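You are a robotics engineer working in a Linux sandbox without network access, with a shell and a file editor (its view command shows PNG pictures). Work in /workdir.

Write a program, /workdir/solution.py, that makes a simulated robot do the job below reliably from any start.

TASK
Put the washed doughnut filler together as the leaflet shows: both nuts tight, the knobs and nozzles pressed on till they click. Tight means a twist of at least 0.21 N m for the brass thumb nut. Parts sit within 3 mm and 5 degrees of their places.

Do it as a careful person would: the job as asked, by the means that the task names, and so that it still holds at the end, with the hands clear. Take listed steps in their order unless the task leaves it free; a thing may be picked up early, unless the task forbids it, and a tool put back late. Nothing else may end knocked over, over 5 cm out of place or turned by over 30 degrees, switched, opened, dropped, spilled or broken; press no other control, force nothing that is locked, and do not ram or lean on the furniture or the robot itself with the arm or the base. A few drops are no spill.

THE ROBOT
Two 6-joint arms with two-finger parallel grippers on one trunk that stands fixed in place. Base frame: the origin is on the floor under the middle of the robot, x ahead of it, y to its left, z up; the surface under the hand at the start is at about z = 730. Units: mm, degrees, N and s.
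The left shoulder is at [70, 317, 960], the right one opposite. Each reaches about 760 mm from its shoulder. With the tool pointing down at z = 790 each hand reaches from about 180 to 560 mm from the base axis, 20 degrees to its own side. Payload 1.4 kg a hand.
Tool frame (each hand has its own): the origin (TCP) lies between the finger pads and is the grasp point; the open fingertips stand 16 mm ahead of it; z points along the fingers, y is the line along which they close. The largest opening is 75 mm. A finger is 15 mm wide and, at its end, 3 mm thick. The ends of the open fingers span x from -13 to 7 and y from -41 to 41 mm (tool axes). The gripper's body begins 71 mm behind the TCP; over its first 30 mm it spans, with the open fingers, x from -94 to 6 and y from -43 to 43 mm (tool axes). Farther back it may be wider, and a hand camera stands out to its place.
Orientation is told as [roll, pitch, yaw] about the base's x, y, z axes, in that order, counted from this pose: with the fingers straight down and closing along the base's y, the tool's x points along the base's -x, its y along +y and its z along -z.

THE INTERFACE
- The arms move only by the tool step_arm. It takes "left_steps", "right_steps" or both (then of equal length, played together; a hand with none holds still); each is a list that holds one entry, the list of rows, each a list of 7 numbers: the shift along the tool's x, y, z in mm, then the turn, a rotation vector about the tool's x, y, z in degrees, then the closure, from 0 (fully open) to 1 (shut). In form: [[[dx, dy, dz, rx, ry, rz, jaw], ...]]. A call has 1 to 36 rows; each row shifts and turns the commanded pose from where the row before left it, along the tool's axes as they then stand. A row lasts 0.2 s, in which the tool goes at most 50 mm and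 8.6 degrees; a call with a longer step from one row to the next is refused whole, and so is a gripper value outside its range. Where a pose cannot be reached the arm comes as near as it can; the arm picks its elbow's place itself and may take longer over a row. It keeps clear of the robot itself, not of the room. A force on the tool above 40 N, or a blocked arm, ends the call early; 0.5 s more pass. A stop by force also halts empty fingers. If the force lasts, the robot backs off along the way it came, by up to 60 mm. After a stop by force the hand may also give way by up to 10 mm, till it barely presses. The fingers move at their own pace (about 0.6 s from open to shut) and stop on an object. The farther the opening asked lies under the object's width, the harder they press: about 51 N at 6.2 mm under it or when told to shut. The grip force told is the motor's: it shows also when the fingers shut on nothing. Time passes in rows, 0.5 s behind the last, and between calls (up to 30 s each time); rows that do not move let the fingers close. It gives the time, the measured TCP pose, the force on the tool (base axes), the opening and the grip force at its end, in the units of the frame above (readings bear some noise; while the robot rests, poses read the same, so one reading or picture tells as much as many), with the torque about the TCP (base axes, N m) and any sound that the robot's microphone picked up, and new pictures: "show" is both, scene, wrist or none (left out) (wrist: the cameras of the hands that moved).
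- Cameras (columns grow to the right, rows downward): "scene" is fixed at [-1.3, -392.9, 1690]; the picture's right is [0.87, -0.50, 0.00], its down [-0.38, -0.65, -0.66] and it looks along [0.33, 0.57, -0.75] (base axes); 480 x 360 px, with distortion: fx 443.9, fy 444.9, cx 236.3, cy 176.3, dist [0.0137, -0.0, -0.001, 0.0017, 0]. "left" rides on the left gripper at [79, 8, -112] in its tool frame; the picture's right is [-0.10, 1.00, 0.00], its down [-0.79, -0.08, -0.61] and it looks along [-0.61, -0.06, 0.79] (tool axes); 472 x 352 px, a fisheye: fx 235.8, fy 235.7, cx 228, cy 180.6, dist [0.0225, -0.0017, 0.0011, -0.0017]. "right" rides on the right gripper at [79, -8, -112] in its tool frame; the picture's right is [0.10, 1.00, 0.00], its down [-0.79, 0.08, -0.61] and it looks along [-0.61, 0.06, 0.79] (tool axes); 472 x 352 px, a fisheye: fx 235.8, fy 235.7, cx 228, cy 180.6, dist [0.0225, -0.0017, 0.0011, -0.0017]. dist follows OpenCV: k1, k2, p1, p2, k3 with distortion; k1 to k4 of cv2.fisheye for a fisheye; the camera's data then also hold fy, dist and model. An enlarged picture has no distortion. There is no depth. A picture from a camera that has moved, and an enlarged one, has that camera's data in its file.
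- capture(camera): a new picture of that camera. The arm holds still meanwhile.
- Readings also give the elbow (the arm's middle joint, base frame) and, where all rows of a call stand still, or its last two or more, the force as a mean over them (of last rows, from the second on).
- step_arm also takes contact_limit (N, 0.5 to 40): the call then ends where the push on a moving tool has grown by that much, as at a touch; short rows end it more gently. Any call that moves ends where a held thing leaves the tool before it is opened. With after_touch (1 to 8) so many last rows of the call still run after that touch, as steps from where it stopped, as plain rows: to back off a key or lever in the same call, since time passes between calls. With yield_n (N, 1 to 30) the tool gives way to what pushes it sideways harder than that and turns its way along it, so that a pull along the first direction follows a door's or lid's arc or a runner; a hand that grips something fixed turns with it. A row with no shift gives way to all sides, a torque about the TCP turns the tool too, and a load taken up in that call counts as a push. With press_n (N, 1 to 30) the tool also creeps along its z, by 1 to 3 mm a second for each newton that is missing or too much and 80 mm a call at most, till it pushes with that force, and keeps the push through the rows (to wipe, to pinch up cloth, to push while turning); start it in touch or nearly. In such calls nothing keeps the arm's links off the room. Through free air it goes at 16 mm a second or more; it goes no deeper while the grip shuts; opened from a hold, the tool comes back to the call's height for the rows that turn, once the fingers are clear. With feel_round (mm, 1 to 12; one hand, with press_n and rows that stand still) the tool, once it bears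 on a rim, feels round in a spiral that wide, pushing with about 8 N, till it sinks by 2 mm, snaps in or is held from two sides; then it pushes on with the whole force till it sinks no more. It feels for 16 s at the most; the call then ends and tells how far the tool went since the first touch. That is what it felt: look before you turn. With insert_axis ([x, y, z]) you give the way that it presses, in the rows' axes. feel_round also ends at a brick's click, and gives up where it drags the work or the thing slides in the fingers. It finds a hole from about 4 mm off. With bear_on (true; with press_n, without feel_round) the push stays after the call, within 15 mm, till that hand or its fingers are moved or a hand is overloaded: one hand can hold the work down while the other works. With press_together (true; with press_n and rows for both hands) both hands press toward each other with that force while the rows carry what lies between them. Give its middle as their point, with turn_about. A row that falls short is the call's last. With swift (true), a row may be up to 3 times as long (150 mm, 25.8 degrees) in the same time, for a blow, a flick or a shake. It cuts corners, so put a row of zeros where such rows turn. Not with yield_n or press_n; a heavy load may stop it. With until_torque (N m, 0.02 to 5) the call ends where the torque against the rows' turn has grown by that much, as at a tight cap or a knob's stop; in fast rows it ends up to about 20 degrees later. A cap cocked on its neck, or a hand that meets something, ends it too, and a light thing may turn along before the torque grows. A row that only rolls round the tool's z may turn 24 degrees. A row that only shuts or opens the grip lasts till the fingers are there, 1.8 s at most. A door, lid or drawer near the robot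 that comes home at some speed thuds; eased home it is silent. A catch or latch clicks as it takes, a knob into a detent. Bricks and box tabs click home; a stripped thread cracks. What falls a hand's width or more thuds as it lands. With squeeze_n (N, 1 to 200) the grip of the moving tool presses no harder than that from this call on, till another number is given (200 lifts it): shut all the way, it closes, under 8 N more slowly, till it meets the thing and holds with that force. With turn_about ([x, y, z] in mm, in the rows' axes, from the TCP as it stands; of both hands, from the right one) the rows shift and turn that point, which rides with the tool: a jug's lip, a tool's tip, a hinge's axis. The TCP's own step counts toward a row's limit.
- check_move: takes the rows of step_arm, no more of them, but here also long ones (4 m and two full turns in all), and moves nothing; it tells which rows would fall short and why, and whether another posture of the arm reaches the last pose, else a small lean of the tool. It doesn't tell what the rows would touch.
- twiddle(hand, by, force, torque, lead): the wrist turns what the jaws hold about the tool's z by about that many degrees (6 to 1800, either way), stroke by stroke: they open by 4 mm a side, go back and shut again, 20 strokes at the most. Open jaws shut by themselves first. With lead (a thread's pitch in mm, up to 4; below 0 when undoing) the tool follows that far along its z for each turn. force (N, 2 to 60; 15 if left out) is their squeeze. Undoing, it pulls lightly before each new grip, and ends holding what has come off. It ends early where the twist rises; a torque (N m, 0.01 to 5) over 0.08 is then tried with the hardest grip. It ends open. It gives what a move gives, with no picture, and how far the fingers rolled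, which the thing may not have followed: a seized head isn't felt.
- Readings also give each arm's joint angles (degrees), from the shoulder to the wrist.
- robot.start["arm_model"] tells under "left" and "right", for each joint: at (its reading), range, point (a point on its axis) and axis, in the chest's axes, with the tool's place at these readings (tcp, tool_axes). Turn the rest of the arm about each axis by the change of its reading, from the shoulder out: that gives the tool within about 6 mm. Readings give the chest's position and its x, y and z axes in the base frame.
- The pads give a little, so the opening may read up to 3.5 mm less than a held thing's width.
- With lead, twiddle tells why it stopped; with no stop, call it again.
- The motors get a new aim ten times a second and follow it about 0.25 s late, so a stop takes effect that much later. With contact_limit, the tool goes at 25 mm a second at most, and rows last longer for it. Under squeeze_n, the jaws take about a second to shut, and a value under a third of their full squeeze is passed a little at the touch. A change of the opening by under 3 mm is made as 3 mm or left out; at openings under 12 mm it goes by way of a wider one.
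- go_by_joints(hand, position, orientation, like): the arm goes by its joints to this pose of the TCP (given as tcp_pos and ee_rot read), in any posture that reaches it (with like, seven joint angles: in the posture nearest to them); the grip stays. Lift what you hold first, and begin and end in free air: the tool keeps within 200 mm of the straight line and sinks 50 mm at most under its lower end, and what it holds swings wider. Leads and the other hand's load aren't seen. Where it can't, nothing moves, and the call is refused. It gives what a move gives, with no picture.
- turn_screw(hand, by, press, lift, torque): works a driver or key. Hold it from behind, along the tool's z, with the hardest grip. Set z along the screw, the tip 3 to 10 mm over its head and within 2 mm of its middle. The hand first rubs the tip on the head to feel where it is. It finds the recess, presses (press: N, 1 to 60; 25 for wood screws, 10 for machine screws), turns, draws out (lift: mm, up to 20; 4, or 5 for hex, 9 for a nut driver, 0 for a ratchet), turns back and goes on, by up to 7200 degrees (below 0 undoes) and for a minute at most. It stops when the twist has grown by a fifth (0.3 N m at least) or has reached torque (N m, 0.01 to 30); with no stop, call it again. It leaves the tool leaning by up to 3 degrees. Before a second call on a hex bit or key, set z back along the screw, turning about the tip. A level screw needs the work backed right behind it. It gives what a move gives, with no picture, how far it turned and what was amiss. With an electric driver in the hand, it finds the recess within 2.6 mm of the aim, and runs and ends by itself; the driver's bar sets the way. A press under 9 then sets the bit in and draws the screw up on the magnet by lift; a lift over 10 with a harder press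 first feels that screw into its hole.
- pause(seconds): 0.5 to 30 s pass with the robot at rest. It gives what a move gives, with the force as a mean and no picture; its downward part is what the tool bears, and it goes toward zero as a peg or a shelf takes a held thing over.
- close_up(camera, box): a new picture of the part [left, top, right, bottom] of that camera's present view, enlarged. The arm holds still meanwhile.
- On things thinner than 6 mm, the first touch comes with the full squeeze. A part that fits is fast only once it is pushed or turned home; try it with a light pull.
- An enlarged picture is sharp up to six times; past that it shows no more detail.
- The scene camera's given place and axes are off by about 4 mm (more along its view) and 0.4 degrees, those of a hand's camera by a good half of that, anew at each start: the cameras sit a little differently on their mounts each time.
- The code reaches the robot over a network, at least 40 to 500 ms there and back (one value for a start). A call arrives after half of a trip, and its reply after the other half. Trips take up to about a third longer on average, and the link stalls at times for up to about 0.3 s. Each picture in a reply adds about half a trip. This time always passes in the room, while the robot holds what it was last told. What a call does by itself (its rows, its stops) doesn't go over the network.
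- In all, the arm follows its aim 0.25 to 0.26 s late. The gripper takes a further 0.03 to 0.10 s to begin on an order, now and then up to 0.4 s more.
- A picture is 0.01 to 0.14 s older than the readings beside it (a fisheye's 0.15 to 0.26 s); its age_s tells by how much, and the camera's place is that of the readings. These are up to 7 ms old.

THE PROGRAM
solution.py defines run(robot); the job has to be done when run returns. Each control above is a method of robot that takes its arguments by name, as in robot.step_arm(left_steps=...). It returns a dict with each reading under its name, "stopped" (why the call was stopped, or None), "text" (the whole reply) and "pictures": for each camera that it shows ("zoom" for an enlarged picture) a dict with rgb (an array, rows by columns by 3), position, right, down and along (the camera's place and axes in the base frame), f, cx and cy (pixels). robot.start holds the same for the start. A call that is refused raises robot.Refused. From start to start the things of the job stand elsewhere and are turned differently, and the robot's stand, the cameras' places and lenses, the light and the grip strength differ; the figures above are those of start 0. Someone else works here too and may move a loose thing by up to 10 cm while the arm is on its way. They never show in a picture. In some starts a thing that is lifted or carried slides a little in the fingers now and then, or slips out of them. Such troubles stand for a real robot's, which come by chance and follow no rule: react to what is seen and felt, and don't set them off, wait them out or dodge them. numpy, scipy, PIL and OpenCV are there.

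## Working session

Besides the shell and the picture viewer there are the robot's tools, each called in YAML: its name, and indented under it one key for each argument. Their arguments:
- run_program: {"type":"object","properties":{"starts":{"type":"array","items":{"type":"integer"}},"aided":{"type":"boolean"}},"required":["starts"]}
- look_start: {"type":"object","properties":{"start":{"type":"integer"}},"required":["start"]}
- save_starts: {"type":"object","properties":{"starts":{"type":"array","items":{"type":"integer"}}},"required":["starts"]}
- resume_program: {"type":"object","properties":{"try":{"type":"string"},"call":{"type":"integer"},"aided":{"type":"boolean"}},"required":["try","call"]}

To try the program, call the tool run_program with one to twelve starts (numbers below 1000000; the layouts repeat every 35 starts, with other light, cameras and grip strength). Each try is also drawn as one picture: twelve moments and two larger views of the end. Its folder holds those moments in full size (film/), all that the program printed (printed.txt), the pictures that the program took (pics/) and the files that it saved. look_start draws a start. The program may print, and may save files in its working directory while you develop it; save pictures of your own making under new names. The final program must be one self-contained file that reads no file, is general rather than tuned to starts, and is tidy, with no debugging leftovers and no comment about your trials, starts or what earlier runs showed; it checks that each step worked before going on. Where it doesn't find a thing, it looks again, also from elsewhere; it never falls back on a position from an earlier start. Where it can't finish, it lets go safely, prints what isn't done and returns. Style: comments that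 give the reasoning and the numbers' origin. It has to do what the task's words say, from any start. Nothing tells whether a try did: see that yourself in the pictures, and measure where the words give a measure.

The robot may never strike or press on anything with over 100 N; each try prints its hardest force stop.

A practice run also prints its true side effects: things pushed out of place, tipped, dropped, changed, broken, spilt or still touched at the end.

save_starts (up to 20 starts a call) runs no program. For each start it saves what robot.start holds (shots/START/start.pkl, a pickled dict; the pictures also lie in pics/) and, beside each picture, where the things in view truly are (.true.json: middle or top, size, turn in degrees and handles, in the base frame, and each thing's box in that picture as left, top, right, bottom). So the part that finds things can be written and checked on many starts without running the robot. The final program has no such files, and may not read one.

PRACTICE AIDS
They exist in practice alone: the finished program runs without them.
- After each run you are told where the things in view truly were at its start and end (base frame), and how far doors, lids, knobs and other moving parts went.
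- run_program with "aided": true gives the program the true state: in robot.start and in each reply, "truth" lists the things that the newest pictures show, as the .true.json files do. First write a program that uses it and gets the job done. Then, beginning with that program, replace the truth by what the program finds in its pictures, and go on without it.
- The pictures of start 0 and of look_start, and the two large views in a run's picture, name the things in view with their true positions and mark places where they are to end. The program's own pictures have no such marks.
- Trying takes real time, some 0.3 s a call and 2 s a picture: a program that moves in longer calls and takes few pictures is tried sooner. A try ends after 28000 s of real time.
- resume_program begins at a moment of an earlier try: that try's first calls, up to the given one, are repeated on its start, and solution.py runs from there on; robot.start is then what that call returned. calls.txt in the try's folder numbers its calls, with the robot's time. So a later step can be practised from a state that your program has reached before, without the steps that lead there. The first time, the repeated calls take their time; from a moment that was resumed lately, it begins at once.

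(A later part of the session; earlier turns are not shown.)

View /workdir/runs/036_start11/film/00_0s.png

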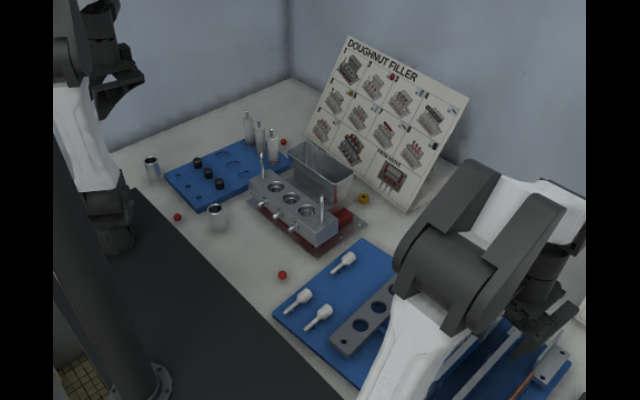

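run_program:
  starts: [0,1,2,3,4,5,6,7,8,9,10,11]

```text
start 0: the program ran to its end; ended at 1882 s after 910 calls; force stops 0; side effects: none; picture: runs/038_start0/film.png
truly, at the start (base frame, mm): red valve ball middle [333.0, 684.0, 739.0], turned 103.0 degrees; steel barrel middle [405.0, 674.0, 760.0], turned 5.0 degrees; white piston middle [451.0, 578.0, 796.0], turned -92.0 degrees; steel barrel middle [541.0, 325.0, 760.0], turned 101.0 degrees; white piston middle [449.0, 523.0, 796.0], turned -92.0 degrees; red valve ball middle [497.0, 623.0, 739.0], turned -59.0 degrees; steel barrel middle [283.0, 666.0, 760.0], turned 23.0 degrees; white piston middle [448.0, 468.0, 796.0], turned -92.0 degrees; grey clamp plate middle [405.0, -45.0, 760.0], turned 0.0 degrees; red press bar middle [405.0, -113.0, 760.0], turned 0.0 degrees; black knob middle [286.0, 583.0, 763.0], turned -92.0 degrees; white nozzle middle [312.0, 29.0, 750.0], turned -90.0 degrees; black knob middle [284.0, 528.0, 762.0], turned -92.0 degrees; white nozzle middle [312.0, 84.0, 750.0], turned -90.0 degrees; black knob middle [283.0, 473.0, 762.0], turned -92.0 degrees; white nozzle middle [447.0, 83.0, 750.0], turned -90.0 degrees
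truly, at the end (base frame, mm): steel barrel middle [374.0, 331.0, 827.0], turned -157.0 degrees; white piston middle [375.0, 221.0, 861.0], turned -150.0 degrees; steel barrel middle [374.0, 221.0, 827.0], turned 134.0 degrees; white piston middle [375.0, 276.0, 860.0], turned 59.0 degrees; steel barrel middle [375.0, 275.0, 827.0], turned 24.0 degrees; white piston middle [374.0, 331.0, 860.0], turned -105.0 degrees; grey clamp plate middle [374.0, 276.0, 859.0], turned 90.0 degrees; red press bar middle [374.0, 276.0, 902.0], turned -90.0 degrees; black knob middle [375.0, 276.0, 921.0], turned -119.0 degrees; white nozzle middle [303.0, 330.0, 779.0], turned -90.0 degrees; black knob middle [374.0, 331.0, 921.0], turned 89.0 degrees; white nozzle middle [303.0, 220.0, 779.0], turned -90.0 degrees; black knob middle [375.0, 221.0, 921.0], turned -105.0 degrees; white nozzle middle [303.0, 275.0, 780.0], turned -90.0 degrees; brass thumb nut middle [375.0, 377.0, 873.0], turned 161.0 degrees; brass thumb nut middle [375.0, 173.0, 873.0], turned 169.0 degrees
all done

start 1: the program ran to its end; ended at 1596 s after 893 calls; force stops 0; side effects: none; picture: runs/038_start1/film.png
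truly, at the start (base frame, mm): red valve ball middle [467.0, 643.0, 739.0], turned 25.0 degrees; steel barrel middle [617.0, 417.0, 760.0], turned -18.0 degrees; white piston middle [481.0, 581.0, 796.0], turned -89.0 degrees; red valve ball middle [310.0, 324.0, 739.0], turned -107.0 degrees; steel barrel middle [308.0, 380.0, 747.0], turned -179.0 degrees; white piston middle [482.0, 526.0, 796.0], turned -89.0 degrees; red valve ball middle [586.0, 562.0, 739.0], turned -28.0 degrees; steel barrel middle [553.0, 672.0, 760.0], turned 25.0 degrees; white piston middle [483.0, 471.0, 796.0], turned -89.0 degrees; grey clamp plate middle [388.0, -16.0, 760.0], turned -2.0 degrees; red press bar middle [385.0, -83.0, 760.0], turned -2.0 degrees; black knob middle [316.0, 579.0, 762.0], turned -89.0 degrees; white nozzle middle [298.0, 62.0, 750.0], turned -92.0 degrees; black knob middle [317.0, 524.0, 762.0], turned -89.0 degrees; white nozzle middle [300.0, 117.0, 750.0], turned -92.0 degrees; black knob middle [318.0, 469.0, 762.0], turned -89.0 degrees
truly, at the end (base frame, mm): steel barrel middle [424.0, 275.0, 827.0], turned -48.0 degrees; white piston middle [425.0, 220.0, 861.0], turned -135.0 degrees; steel barrel middle [426.0, 220.0, 827.0], turned -45.0 degrees; white piston middle [425.0, 330.0, 860.0], turned -75.0 degrees; steel barrel middle [426.0, 330.0, 827.0], turned 10.0 degrees; white piston middle [424.0, 275.0, 860.0], turned -30.0 degrees; grey clamp plate middle [425.0, 275.0, 859.0], turned 90.0 degrees; red press bar middle [425.0, 275.0, 902.0], turned -90.0 degrees; black knob middle [425.0, 330.0, 921.0], turned -45.0 degrees; white nozzle middle [353.0, 275.0, 780.0], turned -90.0 degrees; black knob middle [424.0, 275.0, 921.0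], turned -45.0 degrees; white nozzle middle [353.0, 220.0, 780.0], turned -91.0 degrees; black knob middle [425.0, 220.0, 921.0], turned -45.0 degrees; white nozzle middle [353.0, 330.0, 780.0], turned -90.0 degrees; brass thumb nut middle [425.0, 173.0, 873.0], turned 132.0 degrees; brass thumb nut middle [425.0, 377.0, 873.0], turned 177.0 degrees
all done

start 2: the program ran to its end; ended at 256 s after 105 calls; force stops 0; side effects: none; picture: runs/038_start2/film.png
truly, at the start (base frame, mm): red valve ball middle [580.0, 451.0, 739.0], turned 5.0 degrees; steel barrel middle [303.0, 421.0, 760.0], turned 76.0 degrees; white piston middle [497.0, 576.0, 796.0], turned -91.0 degrees; red valve ball middle [415.0, 649.0, 739.0], turned 39.0 degrees; steel barrel middle [604.0, 551.0, 760.0], turned -34.0 degrees; white piston middle [496.0, 521.0, 796.0], turned -91.0 degrees; red valve ball middle [561.0, 358.0, 739.0], turned 79.0 degrees; steel barrel middle [291.0, 282.0, 760.0], turned -83.0 degrees; white piston middle [495.0, 466.0, 796.0], turned -91.0 degrees; grey clamp plate middle [397.0, -56.0, 760.0], turned -11.0 degrees; red press bar middle [384.0, -123.0, 760.0], turned -11.0 degrees; black knob middle [332.0, 580.0, 763.0], turned -91.0 degrees; white nozzle middle [320.0, 34.0, 750.0], turned -101.0 degrees; black knob middle [331.0, 525.0, 762.0], turned -91.0 degrees; white nozzle middle [330.0, 88.0, 750.0], turned -101.0 degrees; black knob middle [330.0, 470.0, 762.0], turned -91.0 degrees
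truly, at the end (base frame, mm): red valve ball middle [425.0, 329.0, 786.0], turned -58.0 degrees; steel barrel middle [303.0, 421.0, 760.0], turned 76.0 degrees; white piston middle [497.0, 576.0, 796.0], turned -91.0 degrees; red valve ball middle [425.0, 275.0, 786.0], turned -70.0 degrees; steel barrel middle [604.0, 551.0, 760.0], turned -34.0 degrees; white piston middle [496.0, 521.0, 796.0], turned -91.0 degrees; red valve ball middle [561.0, 358.0, 739.0], turned 79.0 degrees; steel barrel middle [291.0, 282.0, 760.0], turned -83.0 degrees; white piston middle [495.0, 466.0, 796.0], turned -91.0 degrees; grey clamp plate middle [397.0, -56.0, 760.0], turned -11.0 degrees; red press bar middle [384.0, -123.0, 760.0], turned -11.0 degrees; black knob middle [332.0, 580.0, 763.0], turned -91.0 degrees; white nozzle middle [320.0, 34.0, 750.0], turned -101.0 degrees; black knob middle [331.0, 525.0, 762.0], turned -91.0 degrees; white nozzle middle [330.0, 88.0, 750.0], turned -101.0 degrees; black knob middle [330.0, 470.0, 762.0], turned -91.0 degrees
rts))])
    ~~~~~~~~~~^^^^^^^^^^^^^^^^^^^^^^^^^^^^^^^^^^^^^^^^^
  File "/workdir/src/k_job.py", line 196, in sweep
    costs += self.plan_push(part, poker, grasps)[1]
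             ~~~~~~~~~~~~~~^^^^^^^^^^^^^^^^^^^^^
  File "/workdir/src/k_job.py", line 185, in plan_push
    raise Mishap(f"the {part.kind.name} lies where it cannot be got at")
harness.Mishap: the ball lies where it cannot be got at

start 3: the program ran to its end; ended at 351 s after 177 calls; force stops 0; side effects: none; picture: runs/038_start3/film.png
truly, at the start (base frame, mm): red valve ball middle [385.0, 658.0, 739.0], turned -14.0 degrees; steel barrel middle [282.0, 601.0, 760.0], turned 58.0 degrees; white piston middle [578.0, 582.0, 796.0], turned -87.0 degrees; red valve ball middle [664.0, 591.0, 739.0], turned 45.0 degrees; steel barrel middle [413.0, 385.0, 760.0], turned -10.0 degrees; white piston middle [581.0, 528.0, 796.0], turned -87.0 degrees; red valve ball middle [289.0, 347.0, 739.0], turned 117.0 degrees; steel barrel middle [544.0, 683.0, 760.0], turned -29.0 degrees; white piston middle [584.0, 473.0, 796.0], turned -87.0 degrees; grey clamp plate middle [422.0, -72.0, 760.0], turned -5.0 degrees; red press bar middle [416.0, -140.0, 760.0], turned -5.0 degrees; black knob middle [413.0, 573.0, 763.0], turned -87.0 degrees; white nozzle middle [334.0, 9.0, 750.0], turned -95.0 degrees; black knob middle [416.0, 518.0, 762.0], turned -87.0 degrees; white nozzle middle [339.0, 64.0, 750.0], turned -95.0 degrees; black knob middle [419.0, 463.0, 762.0], turned -87.0 degrees
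truly, at the end (base frame, mm): red valve ball middle [476.0, 329.0, 786.0], turned 176.0 degrees; steel barrel middle [282.0, 601.0, 760.0], turned 58.0 degrees; white piston middle [346.0, 186.0, 790.0], turned -60.0 degrees; red valve ball middle [476.0, 219.0, 786.0], turned 68.0 degrees; steel barrel middle [413.0, 385.0, 760.0], turned -10.0 degrees; white piston middle [344.0, 290.0, 790.0], turned -150.0 degrees; red valve ball middle [475.0, 275.0, 786.0], turned 0.0 degrees; steel barrel middle [544.0, 683.0, 760.0], turned -29.0 degrees; white piston middle [584.0, 473.0, 796.0], turned -87.0 degrees; grey clamp plate middle [422.0, -72.0, 760.0], turned -5.0 degrees; red press bar middle [416.0, -140.0, 760.0], turned -5.0 degrees; black knob middle [413.0, 573.0, 763.0], turned -87.0 degrees; white nozzle middle [334.0, 9.0, 750.0], turned -95.0 degrees; black knob middle [416.0, 518.0, 762.0], turned -87.0 degrees; white nozzle middle [339.0, 64.0, 750.0], turned -95.0 degrees; black knob middle [419.0, 463.0, 762.0], turned -87.0 degrees
rts))])
    ~~~~~~~~~~^^^^^^^^^^^^^^^^^^^^^^^^^^^^^^^^^^^^^^^^^
  File "/workdir/src/k_job.py", line 196, in sweep
    costs += self.plan_push(part, poker, grasps)[1]
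             ~~~~~~~~~~~~~~^^^^^^^^^^^^^^^^^^^^^
  File "/workdir/src/k_job.py", line 185, in plan_push
    raise Mishap(f"the {part.kind.name} lies where it cannot be got at")
harness.Mishap: the ball lies where it cannot be got at

start 4: the program ran to its end; ended at 275 s after 134 calls; force stops 1, the hardest at 43 N; side effects: none; picture: runs/038_start4/film.png
truly, at the start (base frame, mm): red valve ball middle [497.0, 622.0, 739.0], turned 110.0 degrees; steel barrel middle [540.0, 481.0, 760.0], turned 145.0 degrees; white piston middle [482.0, 545.0, 796.0], turned -92.0 degrees; red valve ball middle [304.0, 204.0, 739.0], turned 5.0 degrees; steel barrel middle [557.0, 354.0, 760.0], turned 45.0 degrees; white piston middle [481.0, 490.0, 796.0], turned -92.0 degrees; red valve ball middle [324.0, 617.0, 739.0], turned 177.0 degrees; steel barrel middle [232.0, 350.0, 760.0], turned 117.0 degrees; white piston middle [479.0, 435.0, 796.0], turned -92.0 degrees; grey clamp plate middle [372.0, -106.0, 760.0], turned 8.0 degrees; red press bar middle [382.0, -173.0, 760.0], turned 8.0 degrees; black knob middle [317.0, 550.0, 763.0], turned -92.0 degrees; white nozzle middle [269.0, -46.0, 750.0], turned -82.0 degrees; black knob middle [316.0, 495.0, 762.0], turned -92.0 degrees; white nozzle middle [261.0, 8.0, 750.0], turned -82.0 degrees; black knob middle [314.0, 440.0, 762.0], turned -92.0 degrees
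truly, at the end (base frame, mm): red valve ball middle [376.0, 279.0, 786.0], turned -36.0 degrees; white piston middle [482.0, 545.0, 796.0], turned -92.0 degrees; red valve ball middle [371.0, 284.0, 804.0], turned 29.0 degrees; steel barrel middle [557.0, 354.0, 760.0], turned 45.0 degrees; red valve ball middle [374.0, 226.0, 786.0], turned -12.0 degrees; steel barrel middle [232.0, 350.0, 760.0], turned 117.0 degrees; white piston middle [479.0, 435.0, 796.0], turned -92.0 degrees; grey clamp plate middle [372.0, -106.0, 760.0], turned 8.0 degrees; red press bar middle [382.0, -173.0, 760.0], turned 8.0 degrees; black knob middle [317.0, 550.0, 763.0], turned -92.0 degrees; white nozzle middle [269.0, -46.0, 750.0], turned -82.0 degrees; black knob middle [316.0, 495.0, 762.0], turned -92.0 degrees; white nozzle middle [261.0, 8.0, 750.0], turned -82.0 degrees; black knob middle [314.0, 440.0, 762.0], turned -92.0 degrees; white nozzle middle [395.0, 28.0, 750.0], turned -82.0 degrees; brass thumb nut middle [279.0, 266.0, 738.0], turned 179.0 degrees
rts))])
    ~~~~~~~~~~^^^^^^^^^^^^^^^^^^^^^^^^^^^^^^^^^^^^^^^^^
  File "/workdir/src/k_job.py", line 196, in sweep
    costs += self.plan_push(part, poker, grasps)[1]
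             ~~~~~~~~~~~~~~^^^^^^^^^^^^^^^^^^^^^
  File "/workdir/src/k_job.py", line 185, in plan_push
    raise Mishap(f"the {part.kind.name} lies where it cannot be got at")
harness.Mishap: the ball lies where it cannot be got at

start 5: the program ran to its end; ended at 1682 s after 886 calls; force stops 0; side effects: none; picture: runs/038_start5/film.png
truly, at the start (base frame, mm): red valve ball middle [272.0, 668.0, 739.0], turned -127.0 degrees; steel barrel middle [541.0, 656.0, 760.0], turned 116.0 degrees; white piston middle [520.0, 585.0, 796.0], turned -90.0 degrees; red valve ball middle [252.0, 505.0, 739.0], turned -47.0 degrees; steel barrel middle [383.0, 429.0, 761.0], turned 65.0 degrees; white piston middle [520.0, 530.0, 796.0], turned -90.0 degrees; red valve ball middle [306.0, 320.0, 739.0], turned 94.0 degrees; steel barrel middle [431.0, 663.0, 760.0], turned -139.0 degrees; white piston middle [520.0, 475.0, 796.0], turned -90.0 degrees; grey clamp plate middle [396.0, -67.0, 760.0], turned -5.0 degrees; red press bar middle [390.0, -134.0, 760.0], turned -5.0 degrees; black knob middle [355.0, 585.0, 763.0], turned -90.0 degrees; white nozzle middle [309.0, 15.0, 750.0], turned -95.0 degrees; black knob middle [355.0, 530.0, 762.0], turned -90.0 degrees; white nozzle middle [314.0, 70.0, 750.0], turned -95.0 degrees; black knob middle [355.0, 475.0, 762.0], turned -90.0 degrees
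truly, at the end (base frame, mm): steel barrel middle [424.0, 220.0, 827.0], turned 55.0 degrees; white piston middle [424.0, 220.0, 861.0], turned -15.0 degrees; steel barrel middle [424.0, 330.0, 827.0], turned -27.0 degrees; white piston middle [425.0, 330.0, 860.0], turned -15.0 degrees; steel barrel middle [424.0, 276.0, 827.0], turned -76.0 degrees; white piston middle [424.0, 276.0, 860.0], turned -135.0 degrees; grey clamp plate middle [425.0, 276.0, 859.0], turned 90.0 degrees; red press bar middle [424.0, 275.0, 902.0], turned -90.0 degrees; black knob middle [424.0, 220.0, 921.0], turned -15.0 degrees; white nozzle middle [353.0, 330.0, 780.0], turned -90.0 degrees; black knob middle [425.0, 330.0, 921.0], turned 14.0 degrees; white nozzle middle [353.0, 220.0, 780.0], turned -89.0 degrees; black knob middle [424.0, 276.0, 921.0], turned 14.0 degrees; white nozzle middle [353.0, 275.0, 780.0], turned -90.0 degrees; brass thumb nut middle [425.0, 173.0, 873.0], turned -160.0 degrees; brass thumb nut middle [425.0, 377.0, 873.0], turned 148.0 degrees
all done

start 6: the program ran to its end; ended at 1629 s after 892 calls; force stops 0; side effects: none; picture: runs/038_start6/film.png
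truly, at the start (base frame, mm): red valve ball middle [307.0, 415.0, 739.0], turned -102.0 degrees; steel barrel middle [260.0, 313.0, 760.0], turned 135.0 degrees; white piston middle [520.0, 585.0, 796.0], turned -90.0 degrees; red valve ball middle [374.0, 347.0, 739.0], turned -147.0 degrees; steel barrel middle [334.0, 253.0, 760.0], turned 120.0 degrees; white piston middle [520.0, 530.0, 796.0], turned -90.0 degrees; red valve ball middle [247.0, 464.0, 739.0], turned -54.0 degrees; steel barrel middle [591.0, 494.0, 760.0], turned -51.0 degrees; white piston middle [520.0, 475.0, 796.0], turned -90.0 degrees; grey clamp plate middle [482.0, -37.0, 760.0], turned 12.0 degrees; red press bar middle [496.0, -103.0, 760.0], turned 12.0 degrees; black knob middle [355.0, 585.0, 763.0], turned -90.0 degrees; white nozzle middle [375.0, 16.0, 750.0], turned -78.0 degrees; black knob middle [355.0, 530.0, 762.0], turned -90.0 degrees; white nozzle middle [364.0, 70.0, 750.0], turned -78.0 degrees; black knob middle [355.0, 475.0, 762.0], turned -90.0 degrees
truly, at the end (base frame, mm): steel barrel middle [424.0, 275.0, 827.0], turned -150.0 degrees; white piston middle [424.0, 221.0, 861.0], turned -45.0 degrees; steel barrel middle [424.0, 330.0, 827.0], turned -165.0 degrees; white piston middle [424.0, 330.0, 860.0], turned 0.0 degrees; steel barrel middle [424.0, 220.0, 827.0], turned -80.0 degrees; white piston middle [424.0, 275.0, 860.0], turned 0.0 degrees; grey clamp plate middle [424.0, 276.0, 859.0], turned 90.0 degrees; red press bar middle [424.0, 276.0, 902.0], turned -90.0 degrees; black knob middle [424.0, 275.0, 921.0], turned -75.0 degrees; white nozzle middle [353.0, 275.0, 779.0], turned -89.0 degrees; black knob middle [424.0, 330.0, 921.0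], turned -15.0 degrees; white nozzle middle [353.0, 330.0, 780.0], turned -90.0 degrees; black knob middle [424.0, 221.0, 921.0], turned -31.0 degrees; white nozzle middle [353.0, 220.0, 780.0], turned -90.0 degrees; brass thumb nut middle [425.0, 377.0, 873.0], turned 123.0 degrees; brass thumb nut middle [425.0, 173.0, 873.0], turned 25.0 degrees
all done

start 7: the program ran to its end; ended at 2104 s after 1029 calls; force stops 0; side effects: none; picture: runs/038_start7/film.png
truly, at the start (base frame, mm): red valve ball middle [360.0, 233.0, 739.0], turned -17.0 degrees; steel barrel middle [347.0, 302.0, 760.0], turned 48.0 degrees; white piston middle [563.0, 505.0, 796.0], turned -104.0 degrees; red valve ball middle [320.0, 211.0, 739.0], turned -47.0 degrees; steel barrel middle [665.0, 452.0, 748.0], turned -105.0 degrees; white piston middle [550.0, 452.0, 796.0], turned -104.0 degrees; red valve ball middle [249.0, 396.0, 739.0], turned 85.0 degrees; steel barrel middle [610.0, 168.0, 760.0], turned 7.0 degrees; white piston middle [537.0, 398.0, 796.0], turned -104.0 degrees; grey clamp plate middle [419.0, -81.0, 760.0], turned -1.0 degrees; red press bar middle [417.0, -149.0, 760.0], turned -1.0 degrees; black knob middle [403.0, 545.0, 763.0], turned -104.0 degrees; white nozzle middle [326.0, -6.0, 750.0], turned -91.0 degrees; black knob middle [390.0, 492.0, 762.0], turned -104.0 degrees; white nozzle middle [327.0, 49.0, 750.0], turned -91.0 degrees; black knob middle [377.0, 439.0, 762.0], turned -104.0 degrees
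truly, at the end (base frame, mm): steel barrel middle [424.0, 225.0, 827.0], turned -43.0 degrees; white piston middle [425.0, 170.0, 861.0], turned -151.0 degrees; steel barrel middle [426.0, 280.0, 827.0], turned -45.0 degrees; white piston middle [426.0, 280.0, 860.0], turned -46.0 degrees; steel barrel middle [425.0, 170.0, 827.0], turned 41.0 degrees; white piston middle [424.0, 225.0, 860.0], turned 134.0 degrees; grey clamp plate middle [425.0, 225.0, 859.0], turned -90.0 degrees; red press bar middle [425.0, 225.0, 902.0], turned -90.0 degrees; black knob middle [424.0, 225.0, 921.0], turned -75.0 degrees; white nozzle middle [353.0, 170.0, 780.0], turned -90.0 degrees; black knob middle [426.0, 280.0, 921.0], turned -60.0 degrees; white nozzle middle [353.0, 280.0, 781.0], turned -89.0 degrees; black knob middle [425.0, 170.0, 921.0], turned -59.0 degrees; white nozzle middle [353.0, 225.0, 780.0], turned -90.0 degrees; brass thumb nut middle [425.0, 327.0, 873.0], turned -149.0 degrees; brass thumb nut middle [425.0, 123.0, 873.0], turned 41.0 degrees
all done

start 8: the program ran to its end; ended at 480 s after 249 calls; force stops 0; side effects: none; picture: runs/038_start8/film.png
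truly, at the start (base frame, mm): red valve ball middle [351.0, 617.0, 739.0], turned 5.0 degrees; steel barrel middle [176.0, 563.0, 760.0], turned 98.0 degrees; white piston middle [470.0, 535.0, 796.0], turned -90.0 degrees; red valve ball middle [219.0, 338.0, 739.0], turned 30.0 degrees; steel barrel middle [536.0, 360.0, 760.0], turned -101.0 degrees; white piston middle [470.0, 480.0, 796.0], turned -90.0 degrees; red valve ball middle [181.0, 515.0, 739.0], turned 127.0 degrees; steel barrel middle [287.0, 239.0, 760.0], turned 30.0 degrees; white piston middle [470.0, 425.0, 796.0], turned -90.0 degrees; grey clamp plate middle [341.0, -108.0, 760.0], turned -1.0 degrees; red press bar middle [340.0, -176.0, 760.0], turned -1.0 degrees; black knob middle [305.0, 535.0, 763.0], turned -90.0 degrees; white nozzle middle [249.0, -33.0, 750.0], turned -91.0 degrees; black knob middle [305.0, 480.0, 762.0], turned -90.0 degrees; white nozzle middle [249.0, 22.0, 750.0], turned -91.0 degrees; black knob middle [305.0, 425.0, 762.0], turned -90.0 degrees
truly, at the end (base frame, mm): steel barrel middle [376.0, 280.0, 827.0], turned 68.0 degrees; white piston middle [470.0, 535.0, 796.0], turned -90.0 degrees; steel barrel middle [375.0, 169.0, 827.0], turned -45.0 degrees; white piston middle [470.0, 480.0, 796.0], turned -90.0 degrees; steel barrel middle [374.0, 225.0, 827.0], turned 31.0 degrees; white piston middle [470.0, 425.0, 796.0], turned -90.0 degrees; grey clamp plate middle [375.0, 225.0, 859.0], turned 90.0 degrees; red press bar middle [340.0, -176.0, 760.0], turned -1.0 degrees; black knob middle [305.0, 535.0, 763.0], turned -90.0 degrees; white nozzle middle [249.0, -33.0, 750.0], turned -91.0 degrees; black knob middle [305.0, 480.0, 762.0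], turned -90.0 degrees; white nozzle middle [249.0, 22.0, 750.0], turned -91.0 degrees; black knob middle [305.0, 425.0, 762.0], turned -90.0 degrees; white nozzle middle [384.0, 20.0, 750.0], turned -91.0 degrees; brass thumb nut middle [438.0, 110.0, 746.0], turned 131.0 degrees; brass thumb nut middle [375.0, 327.0, 880.0], turned 165.0 degrees
arts))])
    ~~~~~~~~~~^^^^^^^^^^^^^^^^^^^^^^^^^^^^^^^^^^^^^^^^^
  File "/workdir/src/k_job.py", line 196, in sweep
    costs += self.plan_push(part, poker, grasps)[1]
             ~~~~~~~~~~~~~~^^^^^^^^^^^^^^^^^^^^^
  File "/workdir/src/k_job.py", line 185, in plan_push
    raise Mishap(f"the {part.kind.name} lies where it cannot be got at")
harness.Mishap: the nut lies where it cannot be got at

start 9: the program ran to its end; ended at 1425 s after 825 calls; force stops 0; side effects: none; picture: runs/038_start9/film.png
truly, at the start (base frame, mm): red valve ball middle [348.0, 436.0, 739.0], turned -8.0 degrees; steel barrel middle [336.0, 306.0, 760.0], turned 28.0 degrees; white piston middle [513.0, 598.0, 796.0], turned -86.0 degrees; red valve ball middle [488.0, 439.0, 739.0], turned 38.0 degrees; steel barrel middle [288.0, 371.0, 760.0], turned 170.0 degrees; white piston middle [516.0, 544.0, 796.0], turned -86.0 degrees; red valve ball middle [284.0, 280.0, 739.0], turned -53.0 degrees; steel barrel middle [612.0, 451.0, 760.0], turned -40.0 degrees; white piston middle [520.0, 489.0, 796.0], turned -86.0 degrees; grey clamp plate middle [465.0, -35.0, 760.0], turned -1.0 degrees; red press bar middle [464.0, -103.0, 760.0], turned -1.0 degrees; black knob middle [348.0, 588.0, 763.0], turned -86.0 degrees; white nozzle middle [373.0, 40.0, 750.0], turned -91.0 degrees; black knob middle [352.0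, 533.0, 762.0], turned -86.0 degrees; white nozzle middle [374.0, 95.0, 750.0], turned -91.0 degrees; black knob middle [355.0, 478.0, 762.0], turned -86.0 degrees
truly, at the end (base frame, mm): steel barrel middle [424.0, 275.0, 827.0], turned 103.0 degrees; white piston middle [424.0, 330.0, 860.0], turned -75.0 degrees; steel barrel middle [425.0, 330.0, 827.0], turned -117.0 degrees; white piston middle [424.0, 220.0, 861.0], turned 15.0 degrees; steel barrel middle [424.0, 220.0, 827.0], turned 49.0 degrees; white piston middle [424.0, 275.0, 860.0], turned -121.0 degrees; grey clamp plate middle [424.0, 276.0, 859.0], turned 90.0 degrees; red press bar middle [424.0, 275.0, 902.0], turned -90.0 degrees; black knob middle [424.0, 275.0, 921.0], turned -15.0 degrees; white nozzle middle [353.0, 275.0, 780.0], turned -90.0 degrees; black knob middle [424.0, 220.0, 921.0], turned -15.0 degrees; white nozzle middle [353.0, 330.0, 779.0], turned -90.0 degrees; black knob middle [424.0, 330.0, 921.0], turned -60.0 degrees; white nozzle middle [353.0, 220.0, 780.0], turned -90.0 degrees; brass thumb nut middle [425.0, 377.0, 873.0], turned -26.0 degrees; brass thumb nut middle [425.0, 173.0, 873.0], turned 170.0 degrees
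all done

start 10: the program ran to its end; ended at 330 s after 129 calls; force stops 1, the hardest at 40 N; side effects: none; picture: runs/038_start10/film.png
truly, at the start (base frame, mm): red valve ball middle [358.0, 683.0, 739.0], turned -47.0 degrees; steel barrel middle [424.0, 411.0, 766.0], turned 70.0 degrees; white piston middle [425.0, 566.0, 796.0], turned -94.0 degrees; red valve ball middle [259.0, 257.0, 739.0], turned -178.0 degrees; steel barrel middle [483.0, 443.0, 760.0], turned -24.0 degrees; white piston middle [422.0, 511.0, 796.0], turned -94.0 degrees; steel barrel middle [270.0, 168.0, 760.0], turned 123.0 degrees; white piston middle [418.0, 456.0, 796.0], turned -94.0 degrees; grey clamp plate middle [323.0, -38.0, 760.0], turned -5.0 degrees; red press bar middle [317.0, -106.0, 760.0], turned -5.0 degrees; black knob middle [261.0, 577.0, 763.0], turned -94.0 degrees; white nozzle middle [236.0, 44.0, 750.0], turned -95.0 degrees; black knob middle [257.0, 522.0, 762.0], turned -94.0 degrees; white nozzle middle [241.0, 99.0, 750.0], turned -95.0 degrees; black knob middle [253.0, 467.0, 762.0], turned -94.0 degrees; white nozzle middle [375.0, 87.0, 750.0], turned -95.0 degrees
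truly, at the end (base frame, mm): red valve ball middle [375.0, 275.0, 786.0], turned 18.0 degrees; steel barrel middle [424.0, 411.0, 766.0], turned 70.0 degrees; white piston middle [425.0, 566.0, 796.0], turned -94.0 degrees; red valve ball middle [376.0, 330.0, 786.0], turned 97.0 degrees; steel barrel middle [483.0, 443.0, 760.0], turned -24.0 degrees; white piston middle [422.0, 511.0, 796.0], turned -94.0 degrees; red valve ball middle [375.0, 220.0, 786.0], turned 97.0 degrees; steel barrel middle [270.0, 168.0, 760.0], turned 123.0 degrees; white piston middle [418.0, 456.0, 796.0], turned -94.0 degrees; grey clamp plate middle [323.0, -38.0, 760.0], turned -5.0 degrees; red press bar middle [317.0, -106.0, 760.0], turned -5.0 degrees; black knob middle [261.0, 577.0, 763.0], turned -94.0 degrees; white nozzle middle [236.0, 44.0, 750.0], turned -95.0 degrees; black knob middle [257.0, 522.0, 762.0], turned -94.0 degrees; white nozzle middle [241.0, 99.0, 750.0], turned -95.0 degrees; black knob middle [253.0, 467.0, 762.0], turned -94.0 degrees
rts))])
    ~~~~~~~~~~^^^^^^^^^^^^^^^^^^^^^^^^^^^^^^^^^^^^^^^^^
  File "/workdir/src/k_job.py", line 196, in sweep
    costs += self.plan_push(part, poker, grasps)[1]
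             ~~~~~~~~~~~~~~^^^^^^^^^^^^^^^^^^^^^
  File "/workdir/src/k_job.py", line 185, in plan_push
    raise Mishap(f"the {part.kind.name} lies where it cannot be got at")
harness.Mishap: the ball lies where it cannot be got at

start 11: the program ran to its end; ended at 619 s after 289 calls; force stops 0; side effects: none; picture: runs/038_start11/film.png
truly, at the start (base frame, mm): red valve ball middle [613.0, 484.0, 739.0], turned -72.0 degrees; steel barrel middle [266.0, 592.0, 760.0], turned 176.0 degrees; white piston middle [530.0, 528.0, 796.0], turned -93.0 degrees; red valve ball middle [229.0, 413.0, 739.0], turned -26.0 degrees; steel barrel middle [575.0, 234.0, 760.0], turned 31.0 degrees; white piston middle [527.0, 473.0, 796.0], turned -93.0 degrees; red valve ball middle [301.0, 110.0, 739.0], turned -33.0 degrees; steel barrel middle [286.0, 328.0, 760.0], turned -73.0 degrees; white piston middle [524.0, 418.0, 796.0], turned -93.0 degrees; grey clamp plate middle [375.0, -91.0, 760.0], turned 4.0 degrees; red press bar middle [380.0, -159.0, 760.0], turned 4.0 degrees; black knob middle [365.0, 535.0, 763.0], turned -93.0 degrees; white nozzle middle [276.0, -25.0, 750.0], turned -86.0 degrees; black knob middle [362.0, 481.0, 762.0], turned -93.0 degrees; white nozzle middle [272.0, 30.0, 750.0], turned -86.0 degrees; black knob middle [360.0, 426.0, 762.0], turned -93.0 degrees
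truly, at the end (base frame, mm): red valve ball middle [425.0, 169.0, 786.0], turned -116.0 degrees; steel barrel middle [425.0, 280.0, 827.0], turned 177.0 degrees; white piston middle [530.0, 528.0, 796.0], turned -93.0 degrees; steel barrel middle [575.0, 234.0, 760.0], turned 31.0 degrees; white piston middle [527.0, 473.0, 796.0], turned -93.0 degrees; steel barrel middle [424.0, 225.0, 827.0], turned 9.0 degrees; white piston middle [524.0, 418.0, 796.0], turned -93.0 degrees; grey clamp plate middle [375.0, -91.0, 760.0], turned 4.0 degrees; red press bar middle [380.0, -159.0, 760.0], turned 4.0 degrees; black knob middle [365.0, 535.0, 763.0], turned -93.0 degrees; white nozzle middle [276.0, -25.0, 750.0], turned -86.0 degrees; black knob middle [362.0, 481.0, 762.0], turned -93.0 degrees; white nozzle middle [272.0, 30.0, 750.0], turned -86.0 degrees; black knob middle [360.0, 426.0, 762.0], turned -93.0 degrees; white nozzle middle [406.0, 40.0, 750.0], turned -86.0 degrees; brass thumb nut middle [602.0, 161.0, 738.0], turned 179.0 degrees
part, grasp, tool, SUNK if is_in else part.lie)
    ~~~~~~~~~^^^^^^^^^^^^^^^^^^^^^^^^^^^^^^^^^^^^^^^^^^^^^^^^^^^^^
  File "/workdir/src/j_hands.py", line 66, in pick
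    self.confirm(arm, part, doubt)
    ~~~~~~~~~~~~^^^^^^^^^^^^^^^^^^
  File "/workdir/src/i_bench.py", line 170, in confirm
    raise Mishap(f"the {part.kind.name} is not where it was")
harness.Mishap: the barrel is not where it was
```

```bash
cd /workdir; for s in 0 1 2 3 4 5 6 7 8 9 10 11; do echo "== $s"; grep -e MISHAP -e "STOP" -e "^.\{20\}push" runs/038_start$s/dev.log | cut -c1-130 | awk '!seen[substr($0,20)]++' | head -8; done; grep -h " ends " runs/038_start*/dev.log | awk '{printf "%s:%s ",$6,$7}'
```

```text
== 0
 578 1238 100 1602 MISHAP the piston does not sit right
 650 1371 108 1753 MISHAP the knob does not sit right
== 1
 666 1201 110 1726 MISHAP the knob does not sit right
== 2
 103  243  67  465 MISHAP the ball lies where it cannot be got at
== 3
 175  341  74  570 MISHAP the arm did not get where it was sent
 175  341  75  572 MISHAP the ball lies where it cannot be got at
== 4
 110  227  65  448   call step_arm {} STOP stopped in row 7 (left hand): the force on the tool passed its limit at 43 N (the readi
 111  228  65  448 MISHAP stopped in row 7 (left hand): the force on the tool passed its limit at 43 N (the readings are from afte
 132  259  68  485 MISHAP the ball lies where it cannot be got at
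== 5
 233  455  86  700 MISHAP the nut is not where it was
 661 1278 115 1752 MISHAP the knob does not sit right
== 6
 771 1426 144 1910 MISHAP the knob does not sit right
== 7
 274  608 115  930 MISHAP the barrel lies where it cannot be got at
 867 1808 184 2392 MISHAP the knob does not sit right
== 8
 247  449  90  716 MISHAP the nut lies where it cannot be got at
== 9
 196  346  83  620 MISHAP the barrel is not where it was
== 10
 126  315  67  511   call step_arm {} STOP stopped in row 7 (left hand): the force on the tool passed its limit at 40 N (the readi
 127  316  67  512 MISHAP stopped in row 7 (left hand): the force on the tool passed its limit at 40 N (the readings are from afte
 127  316  68  514 MISHAP the ball lies where it cannot be got at
== 11
 184  376  74  596 MISHAP the barrel is not where it was
0:0.02 0:0.01 0:0.02 0:0.00 0:0.00 0:0.00 0:0.01 1:0.01 0:0.00 0:0.07 0:0.00 0:0.01 0:0.03 1:0.01 0:0.01 0:0.00 0:0.00 0:0.00 0:0.00 0:0.02 0:0.00 0:0.01 0:0.00 0:0.02 0:0.01 0:0.00 0:0.00 0:0.02 0:0.01 0:0.01 0:0.00 0:0.04 0:0.00 0:0.00 0:0.01 0:0.03 0:0.06 0:0.01 0:0.03 0:0.01 0:0.00 1:0.00 0:0.00 0:0.01 0:0.00 0:0.00 1:0.02 0:0.01 1:0.36 0:0.00 0:0.01 0:0.01 1:0.00 0:0.00 0:0.02 0:0.01 0:0.01 0:0.00 0:0.00 0:0.02 0:0.02 0:0.01 0:0.00 0:0.02 0:0.04 0:0.00 0:0.01 
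```

```bash
cd /workdir; cat lg; W=170 ./lg 038 4 60 134 | grep -v -e "  look" -e settle -e travel | head -70
```

```text
#!/bin/bash
# lg RUN START [from to] : the log without the routine lines
grep -v -e go_by -e settle -e '  look' -e ' travel ' -e 'stops so far: [0-9]* F' -e CHECKP runs/$(printf %03d $((10#$1)))_start${2:-*}/dev.log | awk -v a=${3:-0} -v b=${4:-99999} '$1>=a && $1<=b {$2="";$3="";$4="";print}' | sed -e 's/|x [-0-9.,]*)/)/g' -e 's/  */ /g' -e 's/\([0-9]\)\.[0-9]\([,|]\)/\1\2/g' -e 's/-0\.00/0/g' -e 's/0\.00/0/g'| cut -c1-${W:-130}
62 refit barrel(251,344,760|z 0.01,0.01,1.00) [0.35 0.35 0.13 0.14 0.11]
62 ends 0 0
65 inspect barrel [0.37 0.09] (578,345,759|z 0,0,1.00)
68 refit barrel(578,346,759|z -0.01,0,1.00) [0.40 0.40 0.19 0.12 0.24]
68 ends 0 0
68 STEP 0 put on a ball
68 plan left False 1.77 ball(345,611,739|z 0,0,1.00) (-1,0,11|z 0,0,-1.00) (393,217,785|z 0,0,1.00)
72 refit ball(346,612,738|z 0,0,1.00) [0.53 0.53 0.45 0.53 0.54]
72 pick ball(346,612,738|z 0,0,1.00) (345,612,750|z 0,0,-1.00) [ 1.26 0.21 -0.31 -0. -0.01 0. ] 4.75
76 gripped 17.30 19
80 refit ball(391,216,835|z 0,0,1.00) [0.50 0.50 0.53 0.24 0.19]
82 refit ball(393,218,826|z 0,0,1.00) [0.56 0.57 0.42 0.47 0.23]
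82 inhand [ 0.04 0.02 -0.79 0. -0. 0. ] 1.57
88 ball 0.49
88 STEP 1 put on a ball
88 plan left False 2.07 ball(520,616,739|z 0,0,1.00) (-1,0,11|z 0,0,-1.00) (394,272,785|z 0,0,1.00)
92 refit ball(519,617,738|z 0,0,1.00) [0.53 0.53 0.55 0.53 0.53]
92 pick ball(519,617,738|z 0,0,1.00) (516,614,749|z 0.24,0.24,-0.94) [-0.19 1.37 -0.28 0. -0. 0.01] 3.21
97 gripped 17.30 19
102 refit ball(391,273,838|z 0.02,0.07,1.00) [0.37 0.40 0.50 0.22 0.34]
104 refit ball(391,273,825|z 0.02,0.07,1.00) [0.52 0.46 0.50 0.31 0.33]
104 inhand [ 0.17 0.03 -4.23 -0. -4. -0. ] -1.90
110 call step_arm {} STOP stopped in row 7 (left hand): the force on the tool passed its limit at 43 N (the readings are from after the stop); the commanded pose is now t
111 MISHAP stopped in row 7 (left hand): the force on the tool passed its limit at 43 N (the readings are from after the stop); the commanded pose is now the measured one
111 plan left False 5.01 ball(322,197,739|z 0,0,1.00) (-1,0,11|z 0,0,-1.00) (394,272,785|z 0,0,1.00)
112 call step_arm stops so far: 1, the hardest at 43 N F=[-1.69, 0.51, 0.73] T=[-0.06, -0.25, -0.03] w=28.4
113 call step_arm stops so far: 1, the hardest at 43 N F=[0, -0, 0.9] T=[-0.04, 0.02, 0.0] w=34.2
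115 refit ball(322,196,739|z 0,0,1.00) [0.50 0.49 0.38 0.49 0.49]
115 pick ball(322,196,739|z 0,0,1.00) (320,194,750|z 0.24,0.24,-0.94) [-0.24 -0.65 -0.25 0. -0. 0.02] 2.99
116 call step_arm stops so far: 1, the hardest at 43 N F=[0, -0, 0.6] T=[0.02, 0, 0.0] w=34.2
117 call step_arm stops so far: 1, the hardest at 43 N F=[-0, -0, 1.7] T=[0, 0.03, 0.01] w=34.2
118 call step_arm stops so far: 1, the hardest at 43 N F=[-0, 0, -1.1] T=[-0.01, -0.02, -0.03] w=34.2
119 call step_arm stops so far: 1, the hardest at 43 N F=[0, 0, -0.9] T=[-0.05, 0.02, 0.03] w=34.2
120 call step_arm stops so far: 1, the hardest at 43 N F=[0, -0.31, 0.15] T=[0.04, -0.02, 0.0] w=17.3
120 gripped 17.30 19
121 call step_arm stops so far: 1, the hardest at 43 N F=[0, -0, -0.5] T=[-0.03, -0.02, 0.04] w=17.3
122 call step_arm stops so far: 1, the hardest at 43 N F=[-1, 0, 0.7] T=[0.02, -0.01, 0.02] w=17.3
124 refit ball(395,271,835|z 0,0,1.00) [0.52 0.45 0.19 0.51 0.07]
125 call step_arm stops so far: 1, the hardest at 43 N F=[0, 0, 0.6] T=[0.01, 0.05, 0.03] w=17.3
126 refit ball(394,273,827|z 0,0,1.00) [0.51 0.39 0.50 0.19 0.36]
126 inhand [-0.78 0.05 0.27 0. -0. 0. ] 2.63
127 call step_arm stops so far: 1, the hardest at 43 N F=[-1, -0, 0.0] T=[-0.01, 0.01, -0.02] w=17.3
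128 call step_arm stops so far: 1, the hardest at 43 N F=[0, 0, 0.3] T=[0, -0.01, -0.02] w=17.3
129 call step_arm stops so far: 1, the hardest at 43 N F=[-0, 0.27, -0.4] T=[0.03, 0.03, 0.0] w=34.2
130 call step_arm stops so far: 1, the hardest at 43 N F=[-0, 0, -1.0] T=[-0.01, -0.04, 0.0] w=34.2
132 ball 0.52
132 STEP 2 put on a ball
132 room []
132 MISHAP the ball lies where it cannot be got at
132 room []
132 MISHAP the ball lies where it cannot be got at
132 room []
132 MISHAP the ball lies where it cannot be got at
132 room []
132 MISHAP the ball lies where it cannot be got at
132 room []
132 MISHAP the ball lies where it cannot be got at
132 room []
132 MISHAP the ball lies where it cannot be got at
133 call step_arm stops so far: 1, the hardest at 43 N F=[-0, 0, -0.5] T=[0.02, 0.01, -0.03] w=34.2
134 call step_arm stops so far: 1, the hardest at 43 N F=[-0, -0, -0.4] T=[0.03, 0.03, -0.03] w=34.2
134 Traceback (most recent call last):
```

```bash
cd /workdir; W=170 ./lg 038 10 0 134 | grep -v -e "  look" -e settle -e travel | tail -50
```

```text
51 inspect barrel [0.38 0.35 0.09 0.05] (480,444,761|z -0.02,0,1.00)
54 refit barrel(481,445,760|z -0.01,0,1.00) [0.33 0.33 0.31 0.14 0.14]
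54 ends 0 0.03
57 inspect barrel [0.37 0.39 0.01 0.01] (421,412,767|z 0.01,-0.35,-0.94)
59 refit barrel(420,412,767|z 0.01,-0.35,-0.94) [0.37 0.37 0.17 0.34 0.08]
59 ends 1 0.01
62 inspect barrel [0.39 0.36] (267,167,760|z 0,0,1.00)
65 refit barrel(267,167,759|z 0,0,1.00) [0.44 0.44 0.41 0.13 0.40]
65 ends 0 0.01
65 STEP 0 put on a ball
65 plan left False 1.80 ball(355,686,739|z 0,0,1.00) (-1,0,11|z 0,0,-1.00) (371,275,785|z 0,0,1.00)
69 refit ball(356,685,738|z 0,0,1.00) [0.52 0.53 0.52 0.53 0.54]
69 pick ball(356,685,738|z 0,0,1.00) (355,685,750|z 0,0,-1.00) [ 1.62 -1.26 -0.32 -0. -0.01 0.03] 4.70
74 gripped 17.20 19
78 refit ball(370,274,835|z -0.34,0,0.94) [0.50 0.55 0.38 0.46 0.16]
80 refit ball(370,275,825|z -0.34,0,0.94) [0.44 0.44 0.31 0.41 0.13]
80 inhand [-0.47 0.01 -1.08 -0. -0. 0. ] -0.19
87 ball 0.54
87 STEP 1 put on a ball
87 plan left False 1.93 ball(255,257,739|z 0,0,1.00) (-1,0,11|z 0,0,-1.00) (371,330,785|z 0,0,1.00)
91 refit ball(255,259,738|z 0,0,1.00) [0.51 0.54 0.38 0.33 0.55]
91 pick ball(255,259,738|z 0,0,1.00) (255,258,750|z 0,0,-1.00) [ 0.23 1.8 -0.29 0.01 -0.01 0.01] 4.33
95 gripped 17.20 19
99 refit ball(371,331,834|z -0.34,0,0.94) [0.53 0.30 0.53 0.52 0.14]
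101 refit ball(371,330,826|z -0.34,0,0.94) [0.47 0.47 0.33 0.43 0.14]
101 inhand [ 0.55 -0.01 0.31 -0. -0. -0. ] 1.49
107 ball 0.52
107 STEP 2 put on a ball
107 plan left False 1.94 ball(555,523,739|z 0,0,1.00) (-1,0,11|z 0,0,-1.00) (372,220,785|z 0,0,1.00)
111 refit ball(555,526,739|z 0,0,1.00) [0.49 0.52 0.51 0.50 0.51]
111 pick ball(555,526,739|z 0,0,1.00) (554,521,750|z 0.09,0.33,-0.94) [ 0. 2.76 -0.1 -0. 0. -0.01] 4.36
115 gripped 17.20 19
119 refit ball(363,221,836|z -0.34,0,0.94) [0.35 0.50 0.31 0.52 0.22]
121 refit ball(372,220,825|z -0.33,0,0.94) [0.46 0.49 0.38 0.38 0.21]
121 inhand [ 2.6 0.06 -3.73 -0. 0. -0. ] -1.64
126 call step_arm {} STOP stopped in row 7 (left hand): the force on the tool passed its limit at 40 N (the readings are from after the stop); the commanded pose is now t
127 MISHAP stopped in row 7 (left hand): the force on the tool passed its limit at 40 N (the readings are from after the stop); the commanded pose is now the measured one
127 room []
127 MISHAP the ball lies where it cannot be got at
127 room []
127 MISHAP the ball lies where it cannot be got at
127 room []
127 MISHAP the ball lies where it cannot be got at
127 room []
127 MISHAP the ball lies where it cannot be got at
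127 room []
127 MISHAP the ball lies where it cannot be got at
128 call step_arm stops so far: 1, the hardest at 40 N F=[-0, -0, -0.6] T=[0.04, 0.03, 0.0] w=34.0
129 call step_arm stops so far: 1, the hardest at 40 N F=[-0, -0, -1.1] T=[0.01, -0.01, 0.01] w=34.0
129 Traceback (most recent call last):
```

```bash
cd /workdir; W=150 ./lg 038 3 100 177 | grep -v -e "  look" -e settle -e travel -e " slide " -e " tap " | head -48 | tail -30; grep -h -B4 "knob does not sit" runs/038_start*/dev.log | grep -v -e " look" | cut -c1-170;  grep -h -B3 "piston does not sit" runs/038_start*/dev.log | grep -v -e " look" | cut -c1-170
```

```text
126 inhand [ 1.73 0.15 -2.61 -0.37 -0.5 0.2 ] 20
133 refit piston(349,185,789|z 0.01,0,1.00) [0.30 0.32 0.31 0.32 0.16]
133 room [[1 piston(584,527,795|z 0,0,1.00)]]
133 plan left True 3.80 piston(584,527,795|z 0,0,1.00) (-6,0,29|z 0.50,0,-0.87) (348,288,789|z 0,0,1.00)
137 refit piston(583,527,795|z 0,0,1.00) [0.43 0.43 0.35 0.41 0.37]
137 pick piston(583,527,795|z 0,0,1.00) (577,528,824|z 0.49,-0.10,-0.87) [-0.24 0.4 -0.22 -0.04 -0.15 -0. ] 14.30
140 gripped 26.10 27
144 refit piston(350,288,807|z -0.01,0.01,1.00) [0.30 0.30 0.33 0.34 0.25]
146 refit piston(347,288,796|z 0.01,-0.01,1.00) [0.41 0.41 0.47 0.37 0.35]
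146 inhand [-0.29 -0.19 -2.68 0.49 -0.46 -0.27] 20
153 refit piston(347,287,789|z 0.01,0,1.00) [0.39 0.35 0.40 0.27 0.36]
153 plan left False 5.18 ball(668,590,739|z 0,0,1.00) (-1,0,11|z 0,0,-1.00) (478,219,786|z 0,0,1.00)
157 refit ball(669,590,739|z 0,0,1.00) [0.43 0.43 0.45 0.43 0.27]
157 pick ball(669,590,739|z 0,0,1.00) (661,586,747|z 0.61,0.35,-0.71) [ 1.25 0.15 0.33 0. -0.01 0. ] 2.85
161 gripped 17.10 19
165 refit ball(480,219,840|z -0.35,-0.01,0.94) [0.45 0.48 0.42 0.31 0.29]
167 refit ball(479,218,828|z -0.35,-0.01,0.94) [0.48 0.40 0.48 0.23 0.35]
167 inhand [-1.13 0.1 -1.08 0. -0. -0. ] -0.44
175 MISHAP the arm did not get where it was sent
175 room []
175 MISHAP the ball lies where it cannot be got at
175 room []
175 MISHAP the ball lies where it cannot be got at
175 room []
175 MISHAP the ball lies where it cannot be got at
175 room []
175 MISHAP the ball lies where it cannot be got at
175 room []
175 MISHAP the ball lies where it cannot be got at
177 Traceback (most recent call last):
 650 1371 108 1753   refit knob(371.9,281.9,923.8|z -0.01,0.00,1.00|x 1.00,0.01,0.01) [0.41 0.46 0.42 0.43 0.50]
 650 1371 108 1753 placed [0.51 2.27 2.95] 0.43
 650 1371 108 1753 MISHAP the knob does not sit right
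--
 665 1400 110 1785   refit knob(371.7,280.0,924.2|z 0.00,0.00,1.00|x 1.00,0.01,-0.00) [0.50 0.53 0.52 0.53 0.48]
 665 1400 110 1785 placed [0.25 0.34 3.34] 0.06
 665 1400 110 1785 MISHAP the knob does not sit right
--
 705 1475 116 1879   refit knob(371.5,335.9,924.3|z -0.00,0.00,1.00|x 1.00,0.01,0.00) [0.42 0.46 0.44 0.46 0.39]
 705 1475 116 1879 placed [0.55 1.32 3.48] 0.23
 705 1475 116 1879 MISHAP the knob does not sit right
--
 718 1496 118 1906   refit knob(371.4,336.0,923.9|z 0.00,0.00,1.00|x 1.00,0.01,-0.00) [0.48 0.51 0.52 0.43 0.50]
 718 1496 118 1906 placed [0.54 1.33 3.12] 0.10
 718 1496 118 1906 MISHAP the knob does not sit right
--
 666 1201 110 1726   refit knob(431.5,327.5,923.7|z -0.00,-0.00,1.00|x 1.00,-0.01,0.00) [0.42 0.46 0.44 0.42 0.42]
 666 1201 110 1726 placed [-0.72  0.69  2.9 ] 0.17
 666 1201 110 1726 MISHAP the knob does not sit right
--
 705 1260 115 1807   refit knob(430.9,216.8,924.1|z -0.01,0.01,1.00|x 1.00,-0.00,0.01) [0.50 0.48 0.52 0.50 0.51]
 705 1260 115 1807 placed [-0.66 -0.14  3.24] 0.46
 705 1260 115 1807 MISHAP the knob does not sit right
--
 661 1278 115 1752   refit knob(411.5,272.9,924.4|z -0.00,-0.01,1.00|x 1.00,0.00,0.00) [0.42 0.48 0.43 0.50 0.33]
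 661 1278 115 1752 placed [-1.95 -0.72  3.42] 0.44
 661 1278 115 1752 MISHAP the knob does not sit right
--
 674 1301 118 1781   refit knob(413.7,273.6,923.8|z 0.00,-0.01,1.00|x 1.00,0.00,-0.00) [0.45 0.42 0.48 0.48 0.40]
 674 1301 118 1781 placed [ 0.31 -0.09  2.85] 0.45
 674 1301 118 1781 MISHAP the knob does not sit right
--
 771 1426 144 1910   refit knob(422.7,217.8,923.6|z -0.01,0.00,1.00|x 1.00,-0.00,0.01) [0.46 0.47 0.51 0.44 0.35]
 771 1426 144 1910 placed [-1.97  0.04  2.85] 0.32
 771 1426 144 1910 MISHAP the knob does not sit right
--
 867 1808 184 2392   refit knob(424.0,265.0,924.1|z -0.00,-0.00,1.00|x 1.00,-0.02,0.00) [0.47 0.48 0.52 0.50 0.50]
 867 1808 184 2392 placed [-0.77  1.71  3.19] 0.44
 867 1808 184 2392 MISHAP the knob does not sit right
--
 880 1830 185 2417   refit knob(425.5,263.2,924.3|z -0.00,0.00,1.00|x 1.00,-0.02,0.00) [0.49 0.50 0.49 0.47 0.42]
 880 1830 185 2417 placed [ 0.83 -0.06  3.47] 0.15
 880 1830 185 2417 MISHAP the knob does not sit right
 578 1238 100 1602   refit piston(372.9,226.4,863.0|z -0.01,-0.02,1.00|x 1.00,0.01,0.01) [0.43 0.47 0.44 0.35 0.46]
 578 1238 100 1602 placed [1.08 2.08 2.82] 1.15
 578 1238 100 1602 MISHAP the piston does not sit right
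```

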